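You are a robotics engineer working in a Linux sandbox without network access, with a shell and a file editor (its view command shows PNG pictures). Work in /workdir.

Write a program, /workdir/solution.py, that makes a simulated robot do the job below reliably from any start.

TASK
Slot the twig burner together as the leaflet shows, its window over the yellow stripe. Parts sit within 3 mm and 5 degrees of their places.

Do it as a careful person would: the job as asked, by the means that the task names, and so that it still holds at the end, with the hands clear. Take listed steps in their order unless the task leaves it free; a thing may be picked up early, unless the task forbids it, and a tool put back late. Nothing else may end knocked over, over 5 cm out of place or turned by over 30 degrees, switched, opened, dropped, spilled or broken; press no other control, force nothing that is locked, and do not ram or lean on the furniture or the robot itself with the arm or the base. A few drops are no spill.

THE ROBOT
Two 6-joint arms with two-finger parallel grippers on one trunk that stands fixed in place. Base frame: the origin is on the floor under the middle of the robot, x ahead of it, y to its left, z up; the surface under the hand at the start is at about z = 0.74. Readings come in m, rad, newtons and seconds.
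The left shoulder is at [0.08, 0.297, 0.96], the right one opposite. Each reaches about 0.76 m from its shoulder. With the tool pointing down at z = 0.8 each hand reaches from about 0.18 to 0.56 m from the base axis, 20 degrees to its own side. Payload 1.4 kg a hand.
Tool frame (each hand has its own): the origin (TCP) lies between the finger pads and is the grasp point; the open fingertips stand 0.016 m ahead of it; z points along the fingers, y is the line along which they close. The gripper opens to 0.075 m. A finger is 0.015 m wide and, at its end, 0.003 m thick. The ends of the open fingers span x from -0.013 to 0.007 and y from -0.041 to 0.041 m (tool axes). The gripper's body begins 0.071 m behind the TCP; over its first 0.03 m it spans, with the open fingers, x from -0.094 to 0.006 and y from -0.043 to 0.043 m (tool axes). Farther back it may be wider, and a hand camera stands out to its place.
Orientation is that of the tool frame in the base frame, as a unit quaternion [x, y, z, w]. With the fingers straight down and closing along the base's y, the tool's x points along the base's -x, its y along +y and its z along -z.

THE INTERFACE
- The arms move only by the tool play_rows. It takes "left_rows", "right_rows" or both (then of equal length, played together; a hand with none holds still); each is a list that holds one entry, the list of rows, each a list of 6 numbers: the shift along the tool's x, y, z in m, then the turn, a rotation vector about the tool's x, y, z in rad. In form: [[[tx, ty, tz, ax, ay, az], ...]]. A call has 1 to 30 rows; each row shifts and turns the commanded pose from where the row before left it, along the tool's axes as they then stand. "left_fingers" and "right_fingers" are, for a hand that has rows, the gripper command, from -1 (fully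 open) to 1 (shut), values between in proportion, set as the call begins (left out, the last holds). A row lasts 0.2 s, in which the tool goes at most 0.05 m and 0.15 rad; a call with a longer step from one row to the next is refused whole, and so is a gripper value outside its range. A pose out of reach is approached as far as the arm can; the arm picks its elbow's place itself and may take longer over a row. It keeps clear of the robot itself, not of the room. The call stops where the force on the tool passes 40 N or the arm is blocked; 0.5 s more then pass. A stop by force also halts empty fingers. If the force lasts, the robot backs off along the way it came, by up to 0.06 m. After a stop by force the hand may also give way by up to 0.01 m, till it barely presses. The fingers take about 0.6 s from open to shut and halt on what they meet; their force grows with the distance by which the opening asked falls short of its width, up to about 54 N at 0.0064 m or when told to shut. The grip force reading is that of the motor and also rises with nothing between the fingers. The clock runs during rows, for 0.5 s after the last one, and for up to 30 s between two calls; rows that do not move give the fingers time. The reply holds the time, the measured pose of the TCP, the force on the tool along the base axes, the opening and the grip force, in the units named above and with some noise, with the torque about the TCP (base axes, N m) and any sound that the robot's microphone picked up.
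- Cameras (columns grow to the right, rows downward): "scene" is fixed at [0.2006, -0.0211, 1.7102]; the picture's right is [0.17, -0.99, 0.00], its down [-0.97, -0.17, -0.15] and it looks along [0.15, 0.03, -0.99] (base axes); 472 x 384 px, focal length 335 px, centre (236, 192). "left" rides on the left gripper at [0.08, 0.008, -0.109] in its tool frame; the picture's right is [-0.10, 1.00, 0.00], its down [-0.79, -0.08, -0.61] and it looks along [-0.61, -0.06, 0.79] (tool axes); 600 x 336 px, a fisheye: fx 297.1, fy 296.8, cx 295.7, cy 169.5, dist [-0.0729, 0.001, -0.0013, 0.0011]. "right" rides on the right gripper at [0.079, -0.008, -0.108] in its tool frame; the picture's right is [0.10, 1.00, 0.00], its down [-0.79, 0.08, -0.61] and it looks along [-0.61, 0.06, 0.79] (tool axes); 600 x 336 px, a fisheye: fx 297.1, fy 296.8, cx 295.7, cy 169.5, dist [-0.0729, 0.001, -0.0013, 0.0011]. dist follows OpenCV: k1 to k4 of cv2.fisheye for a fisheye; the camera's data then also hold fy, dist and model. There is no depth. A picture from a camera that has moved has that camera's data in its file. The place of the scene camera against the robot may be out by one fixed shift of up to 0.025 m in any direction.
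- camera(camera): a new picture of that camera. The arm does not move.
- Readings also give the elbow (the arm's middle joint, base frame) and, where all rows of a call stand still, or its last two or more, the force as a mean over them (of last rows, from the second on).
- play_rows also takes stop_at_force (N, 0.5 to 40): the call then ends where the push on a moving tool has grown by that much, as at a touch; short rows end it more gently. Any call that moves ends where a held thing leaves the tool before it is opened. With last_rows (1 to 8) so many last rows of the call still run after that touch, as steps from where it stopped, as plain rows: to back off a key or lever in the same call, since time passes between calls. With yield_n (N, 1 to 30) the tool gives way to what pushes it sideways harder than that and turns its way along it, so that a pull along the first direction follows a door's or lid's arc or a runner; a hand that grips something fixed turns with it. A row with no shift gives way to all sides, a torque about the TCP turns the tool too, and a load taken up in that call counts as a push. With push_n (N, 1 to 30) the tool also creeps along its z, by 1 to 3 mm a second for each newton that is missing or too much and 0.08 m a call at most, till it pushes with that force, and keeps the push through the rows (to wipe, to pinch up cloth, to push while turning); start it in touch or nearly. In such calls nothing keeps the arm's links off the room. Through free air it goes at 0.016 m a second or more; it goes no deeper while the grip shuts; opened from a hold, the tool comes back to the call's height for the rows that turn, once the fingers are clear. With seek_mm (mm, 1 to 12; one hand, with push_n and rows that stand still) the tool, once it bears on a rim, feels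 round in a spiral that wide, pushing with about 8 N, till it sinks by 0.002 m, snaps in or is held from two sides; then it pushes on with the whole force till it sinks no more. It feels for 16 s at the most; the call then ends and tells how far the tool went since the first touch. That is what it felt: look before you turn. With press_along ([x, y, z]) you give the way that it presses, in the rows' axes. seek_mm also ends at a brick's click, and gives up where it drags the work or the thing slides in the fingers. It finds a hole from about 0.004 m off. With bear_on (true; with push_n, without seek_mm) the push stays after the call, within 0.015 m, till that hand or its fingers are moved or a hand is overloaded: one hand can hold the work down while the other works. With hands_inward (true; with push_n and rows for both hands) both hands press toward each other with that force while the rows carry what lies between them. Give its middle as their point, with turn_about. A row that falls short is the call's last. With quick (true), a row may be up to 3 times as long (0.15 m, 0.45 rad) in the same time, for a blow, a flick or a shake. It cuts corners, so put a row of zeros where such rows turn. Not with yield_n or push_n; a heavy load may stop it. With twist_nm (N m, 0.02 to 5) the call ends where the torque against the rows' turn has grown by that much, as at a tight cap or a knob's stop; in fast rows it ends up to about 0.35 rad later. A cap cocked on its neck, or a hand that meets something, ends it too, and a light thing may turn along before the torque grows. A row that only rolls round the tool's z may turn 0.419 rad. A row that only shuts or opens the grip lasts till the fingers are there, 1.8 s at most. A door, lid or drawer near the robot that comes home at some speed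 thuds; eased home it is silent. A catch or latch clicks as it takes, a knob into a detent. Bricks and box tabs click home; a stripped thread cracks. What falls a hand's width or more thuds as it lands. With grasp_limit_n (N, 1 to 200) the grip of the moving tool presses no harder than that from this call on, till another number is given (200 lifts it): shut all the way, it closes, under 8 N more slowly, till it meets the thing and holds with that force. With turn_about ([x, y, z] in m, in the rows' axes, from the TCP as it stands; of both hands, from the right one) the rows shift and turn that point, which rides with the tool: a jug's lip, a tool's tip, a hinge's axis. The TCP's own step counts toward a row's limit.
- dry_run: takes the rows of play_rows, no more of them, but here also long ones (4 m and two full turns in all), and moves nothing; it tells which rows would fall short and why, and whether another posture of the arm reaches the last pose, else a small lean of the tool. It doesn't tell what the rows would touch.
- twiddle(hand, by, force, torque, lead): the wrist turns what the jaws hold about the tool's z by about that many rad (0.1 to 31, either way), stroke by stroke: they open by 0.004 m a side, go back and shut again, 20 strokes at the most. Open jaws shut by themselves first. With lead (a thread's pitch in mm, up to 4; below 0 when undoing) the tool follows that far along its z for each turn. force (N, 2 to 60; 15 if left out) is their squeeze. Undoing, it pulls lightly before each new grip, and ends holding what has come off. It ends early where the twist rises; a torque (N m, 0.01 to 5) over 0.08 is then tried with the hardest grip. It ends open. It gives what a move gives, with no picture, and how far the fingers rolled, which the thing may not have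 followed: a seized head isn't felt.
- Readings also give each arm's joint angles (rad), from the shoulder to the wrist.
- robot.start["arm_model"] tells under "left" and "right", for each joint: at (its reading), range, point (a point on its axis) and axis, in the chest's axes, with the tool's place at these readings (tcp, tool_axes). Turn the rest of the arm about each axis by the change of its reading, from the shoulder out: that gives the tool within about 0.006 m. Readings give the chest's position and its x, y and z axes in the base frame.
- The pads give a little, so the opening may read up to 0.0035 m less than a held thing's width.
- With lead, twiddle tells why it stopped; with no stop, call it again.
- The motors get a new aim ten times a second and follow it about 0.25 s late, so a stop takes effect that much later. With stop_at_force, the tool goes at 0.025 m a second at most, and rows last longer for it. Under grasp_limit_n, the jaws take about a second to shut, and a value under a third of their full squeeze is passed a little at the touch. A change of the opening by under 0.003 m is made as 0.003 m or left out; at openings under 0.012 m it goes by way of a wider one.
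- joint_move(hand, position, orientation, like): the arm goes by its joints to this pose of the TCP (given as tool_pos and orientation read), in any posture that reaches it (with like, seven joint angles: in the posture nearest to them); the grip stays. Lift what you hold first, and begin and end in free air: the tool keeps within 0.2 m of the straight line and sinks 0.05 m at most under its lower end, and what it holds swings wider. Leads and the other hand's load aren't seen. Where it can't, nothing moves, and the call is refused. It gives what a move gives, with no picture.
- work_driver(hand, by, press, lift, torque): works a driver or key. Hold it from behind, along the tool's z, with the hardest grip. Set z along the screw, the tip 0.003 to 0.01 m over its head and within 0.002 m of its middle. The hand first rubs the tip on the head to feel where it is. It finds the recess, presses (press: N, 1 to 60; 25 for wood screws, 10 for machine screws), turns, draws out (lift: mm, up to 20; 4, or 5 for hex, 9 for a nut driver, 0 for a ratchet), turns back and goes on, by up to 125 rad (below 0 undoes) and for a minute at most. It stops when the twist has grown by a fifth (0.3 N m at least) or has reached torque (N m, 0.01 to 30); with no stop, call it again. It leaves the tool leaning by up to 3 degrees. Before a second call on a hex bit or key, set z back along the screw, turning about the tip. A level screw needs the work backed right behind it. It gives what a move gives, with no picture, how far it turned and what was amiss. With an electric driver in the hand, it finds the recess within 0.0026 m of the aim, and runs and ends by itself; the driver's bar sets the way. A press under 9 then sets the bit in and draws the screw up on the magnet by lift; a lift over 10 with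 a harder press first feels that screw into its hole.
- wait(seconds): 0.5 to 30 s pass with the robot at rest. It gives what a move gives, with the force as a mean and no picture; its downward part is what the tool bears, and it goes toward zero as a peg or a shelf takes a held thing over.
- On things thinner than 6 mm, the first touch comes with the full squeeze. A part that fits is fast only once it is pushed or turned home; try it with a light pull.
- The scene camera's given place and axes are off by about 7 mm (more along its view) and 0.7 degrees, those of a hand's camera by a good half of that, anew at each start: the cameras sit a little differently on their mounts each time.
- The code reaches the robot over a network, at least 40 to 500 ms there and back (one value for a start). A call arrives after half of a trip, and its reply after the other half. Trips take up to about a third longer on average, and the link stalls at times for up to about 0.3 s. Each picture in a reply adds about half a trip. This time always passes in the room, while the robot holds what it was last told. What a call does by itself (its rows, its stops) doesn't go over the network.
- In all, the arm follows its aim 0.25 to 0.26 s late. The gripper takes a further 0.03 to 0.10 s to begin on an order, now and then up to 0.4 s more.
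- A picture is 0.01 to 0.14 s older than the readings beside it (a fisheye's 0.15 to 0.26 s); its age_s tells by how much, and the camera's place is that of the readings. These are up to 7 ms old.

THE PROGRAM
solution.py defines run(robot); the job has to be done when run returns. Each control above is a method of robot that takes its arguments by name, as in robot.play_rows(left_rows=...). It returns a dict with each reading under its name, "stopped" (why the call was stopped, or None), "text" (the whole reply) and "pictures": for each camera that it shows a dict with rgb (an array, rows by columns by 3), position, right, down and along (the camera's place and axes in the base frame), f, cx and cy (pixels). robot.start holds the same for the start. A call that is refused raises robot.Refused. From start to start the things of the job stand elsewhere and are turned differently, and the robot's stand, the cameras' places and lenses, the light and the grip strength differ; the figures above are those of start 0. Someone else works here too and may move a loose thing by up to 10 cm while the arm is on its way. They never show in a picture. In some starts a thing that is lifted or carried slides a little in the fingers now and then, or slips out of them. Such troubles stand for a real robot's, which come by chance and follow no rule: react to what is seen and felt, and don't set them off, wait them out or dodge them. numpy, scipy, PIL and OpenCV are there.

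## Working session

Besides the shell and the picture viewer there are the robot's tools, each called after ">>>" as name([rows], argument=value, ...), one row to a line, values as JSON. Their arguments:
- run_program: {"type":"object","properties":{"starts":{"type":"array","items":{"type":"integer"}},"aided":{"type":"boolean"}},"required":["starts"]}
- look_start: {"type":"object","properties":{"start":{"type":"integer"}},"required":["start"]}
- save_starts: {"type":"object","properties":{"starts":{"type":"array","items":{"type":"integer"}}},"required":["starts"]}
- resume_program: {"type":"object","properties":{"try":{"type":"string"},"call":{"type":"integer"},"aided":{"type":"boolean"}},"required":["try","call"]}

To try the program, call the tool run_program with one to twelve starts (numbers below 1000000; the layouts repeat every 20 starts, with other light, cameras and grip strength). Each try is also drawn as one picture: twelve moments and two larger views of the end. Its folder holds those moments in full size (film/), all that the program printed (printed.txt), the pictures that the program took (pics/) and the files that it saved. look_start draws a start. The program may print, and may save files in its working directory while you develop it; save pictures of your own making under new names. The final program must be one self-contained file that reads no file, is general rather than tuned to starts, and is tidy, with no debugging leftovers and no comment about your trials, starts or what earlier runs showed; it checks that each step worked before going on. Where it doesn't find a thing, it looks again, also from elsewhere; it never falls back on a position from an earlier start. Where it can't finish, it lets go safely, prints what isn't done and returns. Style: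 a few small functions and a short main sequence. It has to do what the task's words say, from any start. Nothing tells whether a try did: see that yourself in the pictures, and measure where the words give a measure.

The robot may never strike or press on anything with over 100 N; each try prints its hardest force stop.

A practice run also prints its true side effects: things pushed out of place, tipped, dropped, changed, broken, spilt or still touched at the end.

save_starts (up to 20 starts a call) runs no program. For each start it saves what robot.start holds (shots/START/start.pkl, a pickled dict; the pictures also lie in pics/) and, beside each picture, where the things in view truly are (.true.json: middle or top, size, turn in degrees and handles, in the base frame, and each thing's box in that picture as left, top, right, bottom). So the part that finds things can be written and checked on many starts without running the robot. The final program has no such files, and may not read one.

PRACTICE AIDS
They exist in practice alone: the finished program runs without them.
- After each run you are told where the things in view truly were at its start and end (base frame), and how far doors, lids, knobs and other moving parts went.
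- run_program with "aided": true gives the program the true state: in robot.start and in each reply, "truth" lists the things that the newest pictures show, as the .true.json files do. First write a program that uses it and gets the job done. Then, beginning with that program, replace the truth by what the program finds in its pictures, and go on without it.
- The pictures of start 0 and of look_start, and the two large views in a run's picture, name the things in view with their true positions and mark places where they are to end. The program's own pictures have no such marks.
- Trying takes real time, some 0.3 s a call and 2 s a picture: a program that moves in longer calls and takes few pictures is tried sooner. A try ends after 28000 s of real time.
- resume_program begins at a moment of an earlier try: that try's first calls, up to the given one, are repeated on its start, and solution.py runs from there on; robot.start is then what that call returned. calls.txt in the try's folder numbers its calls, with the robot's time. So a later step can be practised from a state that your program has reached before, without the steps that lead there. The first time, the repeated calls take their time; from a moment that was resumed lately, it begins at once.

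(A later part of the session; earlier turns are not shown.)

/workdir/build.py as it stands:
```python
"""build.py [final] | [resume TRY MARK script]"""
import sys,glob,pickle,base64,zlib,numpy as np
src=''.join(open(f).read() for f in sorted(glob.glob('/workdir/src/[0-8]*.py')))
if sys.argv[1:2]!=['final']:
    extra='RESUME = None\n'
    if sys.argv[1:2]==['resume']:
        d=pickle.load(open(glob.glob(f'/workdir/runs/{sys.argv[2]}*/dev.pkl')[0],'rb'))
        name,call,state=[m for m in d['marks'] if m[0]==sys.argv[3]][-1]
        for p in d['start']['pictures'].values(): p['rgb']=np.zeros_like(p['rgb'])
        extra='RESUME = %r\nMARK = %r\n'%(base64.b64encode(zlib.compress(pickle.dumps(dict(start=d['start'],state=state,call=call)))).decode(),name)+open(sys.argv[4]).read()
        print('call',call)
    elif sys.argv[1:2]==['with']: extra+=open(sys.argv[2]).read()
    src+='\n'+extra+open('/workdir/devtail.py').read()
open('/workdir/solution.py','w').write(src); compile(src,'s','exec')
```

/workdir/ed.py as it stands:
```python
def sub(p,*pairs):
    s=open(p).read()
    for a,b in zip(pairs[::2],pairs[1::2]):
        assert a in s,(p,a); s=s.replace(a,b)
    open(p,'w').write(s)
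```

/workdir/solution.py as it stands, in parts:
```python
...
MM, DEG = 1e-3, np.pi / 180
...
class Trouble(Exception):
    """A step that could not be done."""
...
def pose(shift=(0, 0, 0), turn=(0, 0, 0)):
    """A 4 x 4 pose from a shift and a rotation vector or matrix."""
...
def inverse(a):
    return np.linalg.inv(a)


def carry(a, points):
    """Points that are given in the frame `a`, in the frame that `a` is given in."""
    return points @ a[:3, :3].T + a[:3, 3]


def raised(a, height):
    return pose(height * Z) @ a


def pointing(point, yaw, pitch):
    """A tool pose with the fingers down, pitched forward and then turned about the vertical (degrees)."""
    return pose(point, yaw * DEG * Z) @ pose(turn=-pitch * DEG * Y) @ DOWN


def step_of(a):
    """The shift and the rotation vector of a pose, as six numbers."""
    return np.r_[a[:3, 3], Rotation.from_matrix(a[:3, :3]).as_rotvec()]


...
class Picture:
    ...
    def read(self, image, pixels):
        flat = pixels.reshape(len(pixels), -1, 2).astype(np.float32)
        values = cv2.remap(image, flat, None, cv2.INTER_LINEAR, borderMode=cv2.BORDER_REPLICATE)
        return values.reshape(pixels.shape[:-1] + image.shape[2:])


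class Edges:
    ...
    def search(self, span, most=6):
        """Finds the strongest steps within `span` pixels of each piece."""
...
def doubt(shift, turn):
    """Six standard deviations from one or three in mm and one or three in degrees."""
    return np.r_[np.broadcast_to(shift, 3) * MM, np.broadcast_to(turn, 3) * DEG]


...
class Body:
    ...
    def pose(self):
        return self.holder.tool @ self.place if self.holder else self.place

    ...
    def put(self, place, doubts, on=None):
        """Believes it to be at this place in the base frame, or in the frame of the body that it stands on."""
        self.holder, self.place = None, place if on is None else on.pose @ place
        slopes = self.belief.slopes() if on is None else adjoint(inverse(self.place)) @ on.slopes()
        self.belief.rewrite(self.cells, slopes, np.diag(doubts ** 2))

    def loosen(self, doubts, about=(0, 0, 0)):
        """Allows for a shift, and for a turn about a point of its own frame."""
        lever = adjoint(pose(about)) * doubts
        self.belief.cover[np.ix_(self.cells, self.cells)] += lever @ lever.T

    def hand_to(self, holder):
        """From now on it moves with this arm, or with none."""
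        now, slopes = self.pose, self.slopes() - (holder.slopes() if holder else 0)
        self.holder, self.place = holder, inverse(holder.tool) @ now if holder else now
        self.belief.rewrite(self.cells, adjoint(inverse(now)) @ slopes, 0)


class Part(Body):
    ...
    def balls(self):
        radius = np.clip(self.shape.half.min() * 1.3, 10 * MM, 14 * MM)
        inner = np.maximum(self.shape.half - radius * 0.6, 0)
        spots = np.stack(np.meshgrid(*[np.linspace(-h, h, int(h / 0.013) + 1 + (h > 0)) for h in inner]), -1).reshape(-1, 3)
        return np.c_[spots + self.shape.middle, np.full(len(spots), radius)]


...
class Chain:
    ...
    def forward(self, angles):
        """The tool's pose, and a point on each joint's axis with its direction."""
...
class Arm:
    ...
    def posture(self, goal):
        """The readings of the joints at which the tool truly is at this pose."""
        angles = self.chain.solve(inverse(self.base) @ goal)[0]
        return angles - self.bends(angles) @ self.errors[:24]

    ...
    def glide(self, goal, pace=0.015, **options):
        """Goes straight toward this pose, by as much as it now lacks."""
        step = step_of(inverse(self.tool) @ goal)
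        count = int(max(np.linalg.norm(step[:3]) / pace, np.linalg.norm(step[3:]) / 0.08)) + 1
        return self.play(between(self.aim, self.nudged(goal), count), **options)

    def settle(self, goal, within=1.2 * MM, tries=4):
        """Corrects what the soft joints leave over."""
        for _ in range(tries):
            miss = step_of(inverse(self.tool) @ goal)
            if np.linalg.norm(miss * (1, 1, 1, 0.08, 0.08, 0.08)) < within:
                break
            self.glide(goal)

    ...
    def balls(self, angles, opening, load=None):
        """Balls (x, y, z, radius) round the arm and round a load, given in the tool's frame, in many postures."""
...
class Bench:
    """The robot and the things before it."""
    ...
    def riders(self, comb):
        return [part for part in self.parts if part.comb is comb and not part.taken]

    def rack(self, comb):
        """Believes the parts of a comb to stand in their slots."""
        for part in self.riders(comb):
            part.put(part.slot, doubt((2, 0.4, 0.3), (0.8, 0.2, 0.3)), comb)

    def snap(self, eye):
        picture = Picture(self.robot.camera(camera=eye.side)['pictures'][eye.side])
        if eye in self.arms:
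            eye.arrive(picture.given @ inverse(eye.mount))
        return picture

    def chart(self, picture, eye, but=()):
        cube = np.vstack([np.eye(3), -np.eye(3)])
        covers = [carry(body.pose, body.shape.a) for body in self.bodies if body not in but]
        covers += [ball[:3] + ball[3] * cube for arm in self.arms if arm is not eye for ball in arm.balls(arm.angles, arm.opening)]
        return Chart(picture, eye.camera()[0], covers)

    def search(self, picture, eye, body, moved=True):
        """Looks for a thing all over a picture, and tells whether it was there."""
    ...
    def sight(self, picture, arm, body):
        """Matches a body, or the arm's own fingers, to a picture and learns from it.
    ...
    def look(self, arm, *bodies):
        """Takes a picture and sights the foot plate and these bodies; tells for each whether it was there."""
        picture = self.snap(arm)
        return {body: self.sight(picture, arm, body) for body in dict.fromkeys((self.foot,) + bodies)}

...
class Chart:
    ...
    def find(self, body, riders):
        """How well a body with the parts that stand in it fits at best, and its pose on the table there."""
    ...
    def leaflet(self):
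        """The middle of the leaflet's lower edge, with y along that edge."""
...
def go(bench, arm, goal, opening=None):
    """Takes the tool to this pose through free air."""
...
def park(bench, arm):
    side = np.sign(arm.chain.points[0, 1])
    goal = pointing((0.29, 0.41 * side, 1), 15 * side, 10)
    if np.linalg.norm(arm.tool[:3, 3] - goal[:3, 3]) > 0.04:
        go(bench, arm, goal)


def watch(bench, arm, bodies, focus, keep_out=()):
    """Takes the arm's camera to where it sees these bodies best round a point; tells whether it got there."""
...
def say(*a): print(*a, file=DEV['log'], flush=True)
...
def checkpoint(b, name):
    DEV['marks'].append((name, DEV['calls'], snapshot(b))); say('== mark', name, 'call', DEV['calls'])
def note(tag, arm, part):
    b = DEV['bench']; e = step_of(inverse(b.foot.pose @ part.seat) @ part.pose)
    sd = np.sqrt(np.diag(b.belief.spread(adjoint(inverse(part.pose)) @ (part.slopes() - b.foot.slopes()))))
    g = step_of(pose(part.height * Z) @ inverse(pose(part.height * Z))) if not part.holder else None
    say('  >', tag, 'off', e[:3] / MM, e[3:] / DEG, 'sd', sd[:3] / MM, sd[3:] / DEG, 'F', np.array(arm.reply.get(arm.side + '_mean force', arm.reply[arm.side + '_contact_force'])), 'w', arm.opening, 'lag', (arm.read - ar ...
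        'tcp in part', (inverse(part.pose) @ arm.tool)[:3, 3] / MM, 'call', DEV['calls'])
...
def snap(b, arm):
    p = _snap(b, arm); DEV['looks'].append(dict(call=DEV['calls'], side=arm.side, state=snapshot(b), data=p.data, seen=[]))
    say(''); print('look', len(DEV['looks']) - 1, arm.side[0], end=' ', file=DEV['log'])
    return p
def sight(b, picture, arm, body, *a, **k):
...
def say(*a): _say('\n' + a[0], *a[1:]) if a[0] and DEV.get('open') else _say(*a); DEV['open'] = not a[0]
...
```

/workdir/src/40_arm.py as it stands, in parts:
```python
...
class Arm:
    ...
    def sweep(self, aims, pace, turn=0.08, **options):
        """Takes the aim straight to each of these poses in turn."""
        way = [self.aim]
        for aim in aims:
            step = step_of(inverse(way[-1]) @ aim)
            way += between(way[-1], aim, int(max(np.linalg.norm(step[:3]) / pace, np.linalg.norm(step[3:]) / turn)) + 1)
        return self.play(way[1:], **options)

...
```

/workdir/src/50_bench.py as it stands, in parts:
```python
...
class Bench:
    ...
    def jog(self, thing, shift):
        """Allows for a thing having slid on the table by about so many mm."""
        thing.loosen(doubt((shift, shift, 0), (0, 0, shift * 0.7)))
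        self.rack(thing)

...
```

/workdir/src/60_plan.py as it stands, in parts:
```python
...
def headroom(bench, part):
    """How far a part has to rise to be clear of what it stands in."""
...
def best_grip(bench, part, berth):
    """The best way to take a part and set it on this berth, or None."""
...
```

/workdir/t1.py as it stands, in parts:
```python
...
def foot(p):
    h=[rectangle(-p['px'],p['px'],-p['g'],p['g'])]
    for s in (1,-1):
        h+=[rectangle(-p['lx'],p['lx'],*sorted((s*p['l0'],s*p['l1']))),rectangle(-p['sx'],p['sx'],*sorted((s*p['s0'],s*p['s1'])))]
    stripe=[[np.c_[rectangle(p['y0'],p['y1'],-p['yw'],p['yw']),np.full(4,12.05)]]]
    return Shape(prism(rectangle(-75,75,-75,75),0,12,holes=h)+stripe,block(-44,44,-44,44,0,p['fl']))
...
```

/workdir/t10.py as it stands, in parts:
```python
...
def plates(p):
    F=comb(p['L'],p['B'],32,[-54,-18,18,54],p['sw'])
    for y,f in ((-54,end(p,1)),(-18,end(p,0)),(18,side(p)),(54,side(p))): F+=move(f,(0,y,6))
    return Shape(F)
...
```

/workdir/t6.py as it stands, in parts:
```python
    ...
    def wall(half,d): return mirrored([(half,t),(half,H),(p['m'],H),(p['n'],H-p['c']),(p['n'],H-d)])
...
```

```bash
cd /workdir && cat > src/65_fitting.py <<'E'


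# ---------------------------------------------------------------- slotting in

def facing(part, berth):
    """The pose of a berth, turned whichever way round lies nearer to the part."""
    place = berth.base.pose @ berth.place
    return place if place[:3, 0] @ part.pose[:3, 0] > 0 else place @ pose(turn=np.pi * Z)


def sits(part, berth):
    """Whether the part's lower end is believed to be down in this berth."""
    corners = np.array(list(product((-1, 1), (-1, 1), (0,)))) * part.shape.half
    miss = (carry(inverse(facing(part, berth)) @ part.pose, corners) - corners) / MM
    return np.abs(miss).max() < 3.5 and miss[:, 2].mean() < 2


class Fitting:
    """Moves a held part about a berth. Offsets are in mm and degrees, and count from where its leading corner
    is level with the rim; x and y point to the two walls that this corner is to find."""

    def __init__(self, part, berth, flip):
        self.part, self.arm, self.berth = part, part.holder, berth
        self.place, self.depth = berth.place @ flip, berth.entry / MM
        aside = self.place[:3, 3] * (1, 1, 0)
        outward = self.place[:3, 1] @ (aside if aside.any() else carry(inverse(berth.base.pose), self.arm.chain.points[0]))
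        self.signs = np.array([np.sign(inverse(part.place)[0, 0]), np.sign(outward) or 1, 1])
        self.corner = pose(part.corner * self.signs)

    @property
    def rim(self):
        return raised(self.berth.base.pose @ self.place, self.berth.entry) @ self.corner

    @property
    def offset(self):
        return (inverse(self.rim) @ self.part.pose @ self.corner)[:3, 3] * self.signs / MM

    def goal(self, x, y, z, roll=0, pitch=0):
        turn = np.array([-roll * self.signs[1], pitch * self.signs[0], 0]) * DEG
        return self.rim @ pose(self.signs * (x, y, z) * MM, turn) @ inverse(self.part.place @ self.corner)

    def hover(self, *offsets):
        """Comes down to these offsets in free air, and notes how far the aim then lies from the tool."""
        goal = self.goal(*offsets)
        self.arm.glide(raised(goal, 7 * MM))
        self.arm.settle(raised(goal, 5 * MM), 1.5 * MM, 2)
        self.arm.glide(goal, pace=3 * MM)
        self.lag = self.arm.aim @ inverse(self.arm.tool)

    def aim(self, x, y, z, roll=0, pitch=0, bear_x=0, bear_y=0):
        """The aim for these offsets. To bear sideways, the wrist is told to swing the corner so much farther."""
        rim, wrist = self.rim, self.arm.chain.forward(self.arm.angles)[1][4]
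        swing = np.cross(rim[:3, :3] @ (self.signs * (bear_x, bear_y, 0) * MM), Z) / (wrist[2] - rim[2, 3])
        return pose(wrist, swing) @ pose(-wrist) @ self.lag @ self.goal(x, y, z, roll, pitch)

    def push(self, *stops, pace=2.5 * MM):
        """Aims at these offsets in turn; the soft joints yield to what the part meets."""
        self.arm.sweep([self.aim(*stop) for stop in stops], pace, 0.02)
        say('    ', np.array(stops[-1]), self.offset)
        return self.offset

    def find_wall(self, tilt):
        """Draws the leading corner across the rim until it drops in and meets the wall."""
        landed = self.push((-3, -3, -3.5, *tilt))[2]
        for bear in range(6, 31, 6) if landed < 3 else ():
            _, across, height = self.push((-3, -3, -3.5 - bear / 15, *tilt, 0, bear), pace=1.2 * MM)
            dropped = height < min(landed - 0.9, 0.3) or height < -2.5
            if across > (-1 if dropped else 5):
                return dropped
        return landed < 3

    def corner_first(self, roll=5, pitch=4):
        """Sets one corner into the pocket, draws it to the two walls and then rights the part."""
        self.arm.glide(self.goal(-3, 2, 11, roll, pitch), pace=8 * MM)
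        self.hover(-3, -3, 3, roll, pitch)
        if not self.find_wall((roll, pitch)) or self.push((-3, 0, -6, roll, pitch, 0, 8), (-3, 0, -9, roll, pitch, 0, 3))[2] > -1:
            return
        for bear in (12, 19, 26):
            if self.push((0, 0, -8, roll, pitch, bear, 4))[0] > -1.7:
                break
        firm = 8 if self.part.corner[1] > 0.02 else 3
        self.push((0, 0, -9, 0, pitch, bear, firm), (0, 0, -12, 0, -0.5, bear - 3, firm), (0, 0, -self.depth - 9))

    def lower(self, x, z, y=0, pitch=0):
        """Steers down to this height, and tells whether it got there."""
        for level in np.linspace(self.offset[2], z, int(abs(self.offset[2] - z) / 14) + 2)[1:]:
            for _ in range(2):
                self.arm.glide(self.goal(x, y, level, 0, pitch), pace=4 * MM)
                say('     lower', np.array([x, y, level, pitch]), self.offset)
                if self.offset[2] < level + 3.5:
                    break
            else:
                return False
        return True

    def steer(self, *offsets):
        self.arm.settle(self.goal(*offsets), 1 * MM)
        say('     steer', np.array(offsets), self.offset)

    def ease(self, x, z, pitch=0):
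        """Lowers the part; where it jams, backs off a little and goes on."""
        for _ in range(3):
            if self.lower(x, z, 0, pitch):
                return True
            self.steer(x, 0, self.offset[2] + 8, 0, pitch)
        return False

    def straight(self):
        """Sets the part down level, and where it stays on the rim tries again a little to either side."""
        self.hover(0, 0, 4)
        for y in (0, 0.8, -0.8, 1.6, -1.6):
            self.steer(0, y, 2.5)
            if self.lower(0, -5.5, y):
                return self.lower(0, -self.depth - 3)

    def interlock(self, sides):
        """Slides an end plate down the slits of the side plates. These may lean, so it is tilted to catch the
        one that leans out more, and draws that one along until it is over the other."""
        back = inverse(self.berth.base.pose @ self.place)
        spots = [carry(back @ side.pose, (x * MM, 0, 62 * MM)) for side in sides for x in (-48, 48)]
        near, far = sorted((spot[0] / MM for spot in spots if abs(spot[1]) < 0.02), key=abs)
        self.signs[0] = np.sign(far)
        self.corner = pose((48 * MM * self.signs[0], 0, 0))
        first, second = abs(far) - 48, max(48 - abs(near), -4.5)
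        say('     leans', near, far)
        self.hover(first, 0, 5, 0, 6)
        self.steer(first, 0, 4, 0, 6)
        if not self.ease(first, -47, pitch=6):
            return
        for shift in (0, -2, 2):
            self.steer(first + shift, 0, -50, 0, 6)
            if self.lower(first + shift, -62, pitch=6):
                break
        else:
            return
        for shift in (0, 2, -2):
            self.steer(second + shift, 0, -61, 0, 6)
            if self.lower(second + shift, -65) and self.lower(0, -75):
                return self.ease(0, -113)
E
cat > src/70_job.py <<'E'


# ---------------------------------------------------------------- finding

def withdraw(bench):
    """Lifts the hands over whatever may stand about, and parks them."""
    for arm in bench.arms:
        if arm.tool[2, 3] < 0.93:
            arm.glide(raised(arm.tool, 0.93 - arm.tool[2, 3]))
    bench.wary = True
    for arm in bench.arms:
        park(bench, arm)


def locate(bench, things):
    """Searches the table for these things, with the fixed camera and then with those on the hands."""
    withdraw(bench)
    picture = bench.snap(bench.overhead)
    if bench.leaflet.place is None:
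        edge = bench.chart(picture, bench.overhead).leaflet() @ pose(turn=24 * DEG * Y)
        bench.leaflet.put(inverse(bench.overhead.pose) @ edge, doubt(3, 1), bench.overhead)
    missing = [thing for thing in things if not bench.search(picture, bench.overhead, thing)]
    for (x, y), arm in product(((0.32, 0.1), (0.24, 0.18), (0.42, 0.2)), bench.arms):
        if missing and not arm.held:
            go(bench, arm, pointing((x, y * np.sign(arm.chain.points[0, 1]), 0.97), 0, 0), 0.075)
            picture = bench.snap(arm)
            missing = [thing for thing in missing if not bench.search(picture, arm, thing)]
            park(bench, arm)
    if missing:
        raise Trouble(f'the {missing[0].name} is not to be found')
    bench.wary = False


def survey(bench):
    """Finds everything, and learns from the foot plate how far each arm is from its readings."""
    things = [bench.foot] + bench.combs + [bench.parts[7], bench.parts[0]]
    for arm in bench.arms:
        bench.sight(bench.lenses[arm], arm, arm)
    locate(bench, things)
    bench.wary = True
    for arm in bench.arms:
        for _ in range(4):
            watch(bench, arm, [bench.foot], bench.foot.pose[:3, 3])
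            picture = bench.snap(arm)
            if bench.search(picture, arm, bench.foot, moved=False) and bench.sight(picture, arm, bench.foot):
                break
        else:
            raise Trouble(f'the {arm.side} camera does not find the foot plate')
        with suppress(Trouble):
            go(bench, arm, pointing((0.33, 0.17 * np.sign(arm.chain.points[0, 1]), 0.98), 0, 0))
        bench.look(arm, arm, *things, *bench.parts)
        park(bench, arm)
    bench.wary = False


def base_of(part):
    return part.berth.base if part.berth else part


def in_place(bench, arm, part, shift):
    """Looks at a part that waits to be taken, allowing for a shift; tells whether it is still there."""
    bench.jog(base_of(part), shift)
    seen = bench.look(arm, base_of(part), part)
    return bool(seen[part]) and seen[base_of(part)] is not False


def seek(bench, part):
    """Finds a part that has slipped from the fingers."""
    withdraw(bench)
    bench.wary = False
    arm = min(bench.arms, key=lambda arm: np.linalg.norm(arm.tool[:3, 3] - part.pose[:3, 3]))
    if part.slot is None:
        return locate(bench, [part])
    part.berth = part.slot
    bench.rack(part.slot.base)
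    watch(bench, arm, [part], carry(part.pose, part.height * Z))
    if not in_place(bench, arm, part, 2):
        part.berth = None
        raise Trouble(f'the {part.name} has fallen')


# ---------------------------------------------------------------- taking

def choose_grip(bench, part):
    grip = best_grip(bench, part, part.seat)
    if grip is None:
        raise Trouble(f'no hand reaches both the {part.name} and its place')
    park(bench, bench.other(grip.arm))
    return grip


def close_in(bench, part, grip, opening):
    """Brings the open fingers round a part, looking again on the way; tells whether it stayed where it was."""
    def goal(height):
        return raised(part.pose @ grip.leaning @ grip.hold, height)

    go(bench, grip.arm, goal(part.hold + 0.025), opening)
    for height, shift in ((part.hold + 0.006, 1.5), (0, 0.7)):
        if not in_place(bench, grip.arm, part, shift):
            return False
        if not grip.arm.glide(goal(height)):
            raise Trouble(f'the {grip.arm.side} hand does not get to the {part.name}')
        grip.arm.settle(goal(height))
    if not in_place(bench, grip.arm, part, 0.7):
        return False
    grip.arm.settle(goal(0))
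    return True


def take(bench, part):
    """One try at taking a part up; returns the grip if it worked."""
    arm = choose_grip(bench, part).arm
    watch(bench, arm, [part], carry(part.pose, part.height * Z))
    if not in_place(bench, arm, part, 3):
        return None
    grip = choose_grip(bench, part)
    arm, opening = grip.arm, min(grip.span + 0.022, 0.075)
    try:
        if not close_in(bench, part, grip, opening):
            return None
    except Trouble:
        part.barred.append(arm.posture(part.pose @ grip.leaning @ grip.hold))
        return None
    arm.grip(0)
    note('gripped', arm, part)
    if abs(arm.opening - grip.span + 0.0005) > 0.002:
        arm.grip(opening)
        return None
    lift(bench, part, grip)
    return grip


def lift(bench, part, grip):
    """Raises a part that has just been gripped out of what it stands in."""
    arm, clear = grip.arm, raised(grip.arm.tool, headroom(bench, part))
    part.hand_to(arm)
    part.place, part.berth = part.place @ grip.leaning, None
    part.loosen(doubt(1.5, 1.5), inverse(part.place))
    arm.held, arm.grasp = part, arm.opening
    arm.glide(clear, rest=2)
    arm.settle(clear, 4 * MM, 2)
    check_hold(bench, arm)
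    note('lifted', arm, part)


def check_hold(bench, arm, *eyes):
    """Sees how the held part now sits in the fingers."""
    part = arm.held
    for slide in (0.7, 3, 8):
        part.loosen(doubt((slide, 0.1, slide), (0.1, slide, 0.1)), inverse(part.place))
        if all([bench.look(eye, part)[part] is not False for eye in (arm,) + eyes]):
            return


def pick(bench, part):
    for _ in range(6):
        grip = take(bench, part)
        if grip:
            return grip
        locate(bench, [base_of(part)])
    raise Trouble(f'the {part.name} could not be taken up')


# ---------------------------------------------------------------- fitting

def post_lookout(bench, fitting, sides):
    """Brings the free hand's camera to where it sees the part go in; returns that arm, if it found a place."""
    arm, other = fitting.arm, bench.other(fitting.arm)
    tools = [fitting.goal(0, 0, z) for z in (-fitting.depth, -fitting.depth / 2, 35)] + [fitting.goal(0, 0, 0, 6, 5)]
    swept = [arm.balls(arm.posture(tool), 0.03) for tool in tools]
    return [other] if watch(bench, other, [fitting.part, fitting.berth.base] + sides, fitting.rim[:3, 3], swept) else []


def line_up(bench, fitting, eyes, sides):
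    """Sights the held part and its berth; tells whether the berth is still about where it was."""
    base = fitting.berth.base
    for shift in (0.7, 4):
        bench.jog(base, shift)
        for side in sides:
            side.loosen(doubt(0.2, (0 if bench.parts[5].done else 2.5, 0, 0.3)))
        if all([bench.look(eye, base, fitting.part, *(sides or bench.riders(base)))[base] is not False for eye in eyes]):
            return True
    return False


def fit(bench, fitting):
    """Sets a held part into its berth and lets go; tells whether it then sits there."""
    part, arm, lookout = fitting.part, fitting.arm, None
    seating = fitting.berth is part.seat
    sides = bench.parts[3:5] if seating and part in bench.parts[5:7] else []
    cornered = seating and part.corner.any()
    for _ in range(10):
        if lookout is None:
            go(bench, arm, fitting.goal(0, 20 * (cornered and part.slot is not None), 20))
            check_hold(bench, arm)
            lookout = post_lookout(bench, fitting, sides)
            checkpoint(bench, 'fit ' + part.name)
        if not line_up(bench, fitting, lookout + [arm], sides):
            lookout = locate(bench, [fitting.berth.base])
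            continue
        fitting.interlock(sides) if sides else fitting.corner_first() if cornered else fitting.straight()
        if fitting.offset[2] < 3 - fitting.depth:
            bench.jog(fitting.berth.base, 0.5)
            check_hold(bench, arm, *lookout)
            note('tried', arm, part)
            if sits(part, fitting.berth):
                return release(bench, fitting, lookout)
        arm.glide(raised(arm.tool, (20 - fitting.offset[2]) * MM), pace=8 * MM)
        check_hold(bench, arm)
        note('missed', arm, part)
    raise Trouble(f'the {part.name} does not go in')


def let_go(arm):
    """Takes the strain out of the arm, so that the hand does not spring away, opens it and lifts it."""
    part, arm.held = arm.held, None
    part.hand_to(None)
    arm.sweep([raised(arm.read, 2 * MM)], 0.045, 0.14)
    arm.grip(min(arm.grasp + 0.013, 0.075))
    arm.glide(raised(arm.tool, 0.045))


def release(bench, fitting, lookout):
    part, arm = fitting.part, fitting.arm
    let_go(arm)
    part.loosen(doubt(0.6, (3 if part in bench.parts[1:5] else 0.7, 0.5, 0.5)))
    for eye in lookout + [arm]:
        bench.look(eye, part)
    note('left', arm, part)
    if sits(part, fitting.berth):
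        part.berth = fitting.berth
    park(bench, bench.other(arm))
    return part.berth is not None


def liner_tops(bench, arm):
    """How far from the middle of the burner the top of each liner is seen to be."""
    liners = bench.parts[1:3]
    for _ in range(3):
        watch(bench, arm, liners, carry(bench.foot.pose, 0.11 * Z))
        bench.jog(bench.foot, 0.5)
        for liner in liners:
            liner.put(liner.seat.place @ pose(turn=np.sign(liner.seat.place[1, 3]) * 3.5 * DEG * X), doubt(0.4, (4, 0.3, 0.4)), bench.foot)
        if all(bench.look(arm, *liners)[liner] for liner in liners):
            break
    return [carry(inverse(bench.foot.pose) @ liner.pose, liner.height * Z)[1] for liner in liners]


def right_liners(bench, arm):
    """Looks whether a liner has tipped inward, and pushes it back with the shut fingers."""
    for _ in range(4):
        tops = liner_tops(bench, arm)
        say('  liner tops', np.array(tops) / MM)
        top = min(tops, key=abs)
        if abs(top) > 0.029:
            return
        start, end = (bench.foot.pose @ pointing((0, y, 0.123), 0, 15) for y in (top - 0.019 * np.sign(top), 0.024 * np.sign(top)))
        go(bench, arm, raised(start, 0.035), 0)
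        arm.glide(start)
        arm.settle(start, 2 * MM)
        arm.glide(end, pace=1.5 * MM)
        arm.glide(end, pace=1.5 * MM)
        arm.glide(raised(arm.tool, 0.04))
    raise Trouble('a liner does not stand upright')


def assemble(bench, part):
    for _ in range(5):
        try:
            grip = pick(bench, part)
            if fit(bench, Fitting(part, part.seat, grip.flip)):
                return right_liners(bench, grip.arm) if part in (bench.parts[4], bench.parts[6]) else None
        except Slip:
            say('  * slip', part.name, step_of(part.pose)[:3] / MM)
            part.holder.held = None
            part.hand_to(None)
            checkpoint(bench, 'slip ' + part.name)
            seek(bench, part)
    raise Trouble(f'the {part.name} does not stay in its place')


def run(robot):
    bench = Bench(robot)
    survey(bench)
    for part in bench.parts:
        checkpoint(bench, 'pick ' + part.name)
        assemble(bench, part)
    withdraw(bench)
E
cat > e1.py <<'E'
from ed import sub
sub('src/70_job.py','''        if all(bench.look(arm, *liners)[liner] for liner in liners):''','''        seen = bench.look(arm, *liners)
        if all(seen[liner] for liner in liners):''')
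sub('sm',"g=f'{l.split()[1][0]}{g[1]}'+(f'/{g[2]}' if g[2]!='0' else '')","g=f'{l.split()[1][0]}{g[1]}'+(f'/{g[2]}' if g[2]!='0' else '')+(f'L{g[3]}' if g[3]!='0' and '026' not in d else '')")
E
PYTHONPATH=. python3 e1.py
cat > res.py <<'E'
def RESUME_RUN(robot):
    b = Bench(robot); what, name = MARK.split(' ', 1)
    parts = b.parts[[p.name for p in b.parts].index(name):]
    if what == 'fit':
        p = parts.pop(0); fit(b, Fitting(p, p.seat, inverse(b.foot.pose @ p.seat.place) @ facing(p, p.seat)))
    if what == 'slip': seek(b, parts[0])
    for part in parts:
        checkpoint(b, 'pick ' + part.name)
        assemble(b, part)
    withdraw(b)
E
cat > names.py <<'E'
"""undefined names in solution.py"""
import builtins,symtable,sys
src=open('/workdir/solution.py').read(); top=symtable.symtable(src,'s','exec'); known={s.get_name() for s in top.get_symbols() if s.is_assigned() or s.is_imported() or s.is_namespace()}|set(dir(builtins)); used=set()
def walk(t):
    for s in t.get_symbols():
        if s.is_referenced() and (s.is_global() or t is top):
            used.add(s.get_name())
            if s.get_name() not in known: print('undefined',s.get_name(),'in',t.get_name())
    for c in t.get_children(): walk(c)
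walk(top); print('unused',known-used-set(dir(builtins)))
E
python3 build.py && python3 names.py
```

```text
undefined RESUME_RUN in run
unused set()
```

```bash
cd /workdir && cat > e1.py <<'E'
from ed import sub
sub('src/70_job.py','''        if all([bench.look(eye, base, fitting.part, *(sides or bench.riders(base)))[base] is not False for eye in eyes]):
            return True''','''        seen = [bench.look(eye, base, fitting.part, *(sides or bench.riders(base)))[base] for eye in eyes]
        if True in seen or False not in seen:
            return True''')
E
PYTHONPATH=. python3 e1.py; python3 build.py
```

```text
(no output)
```

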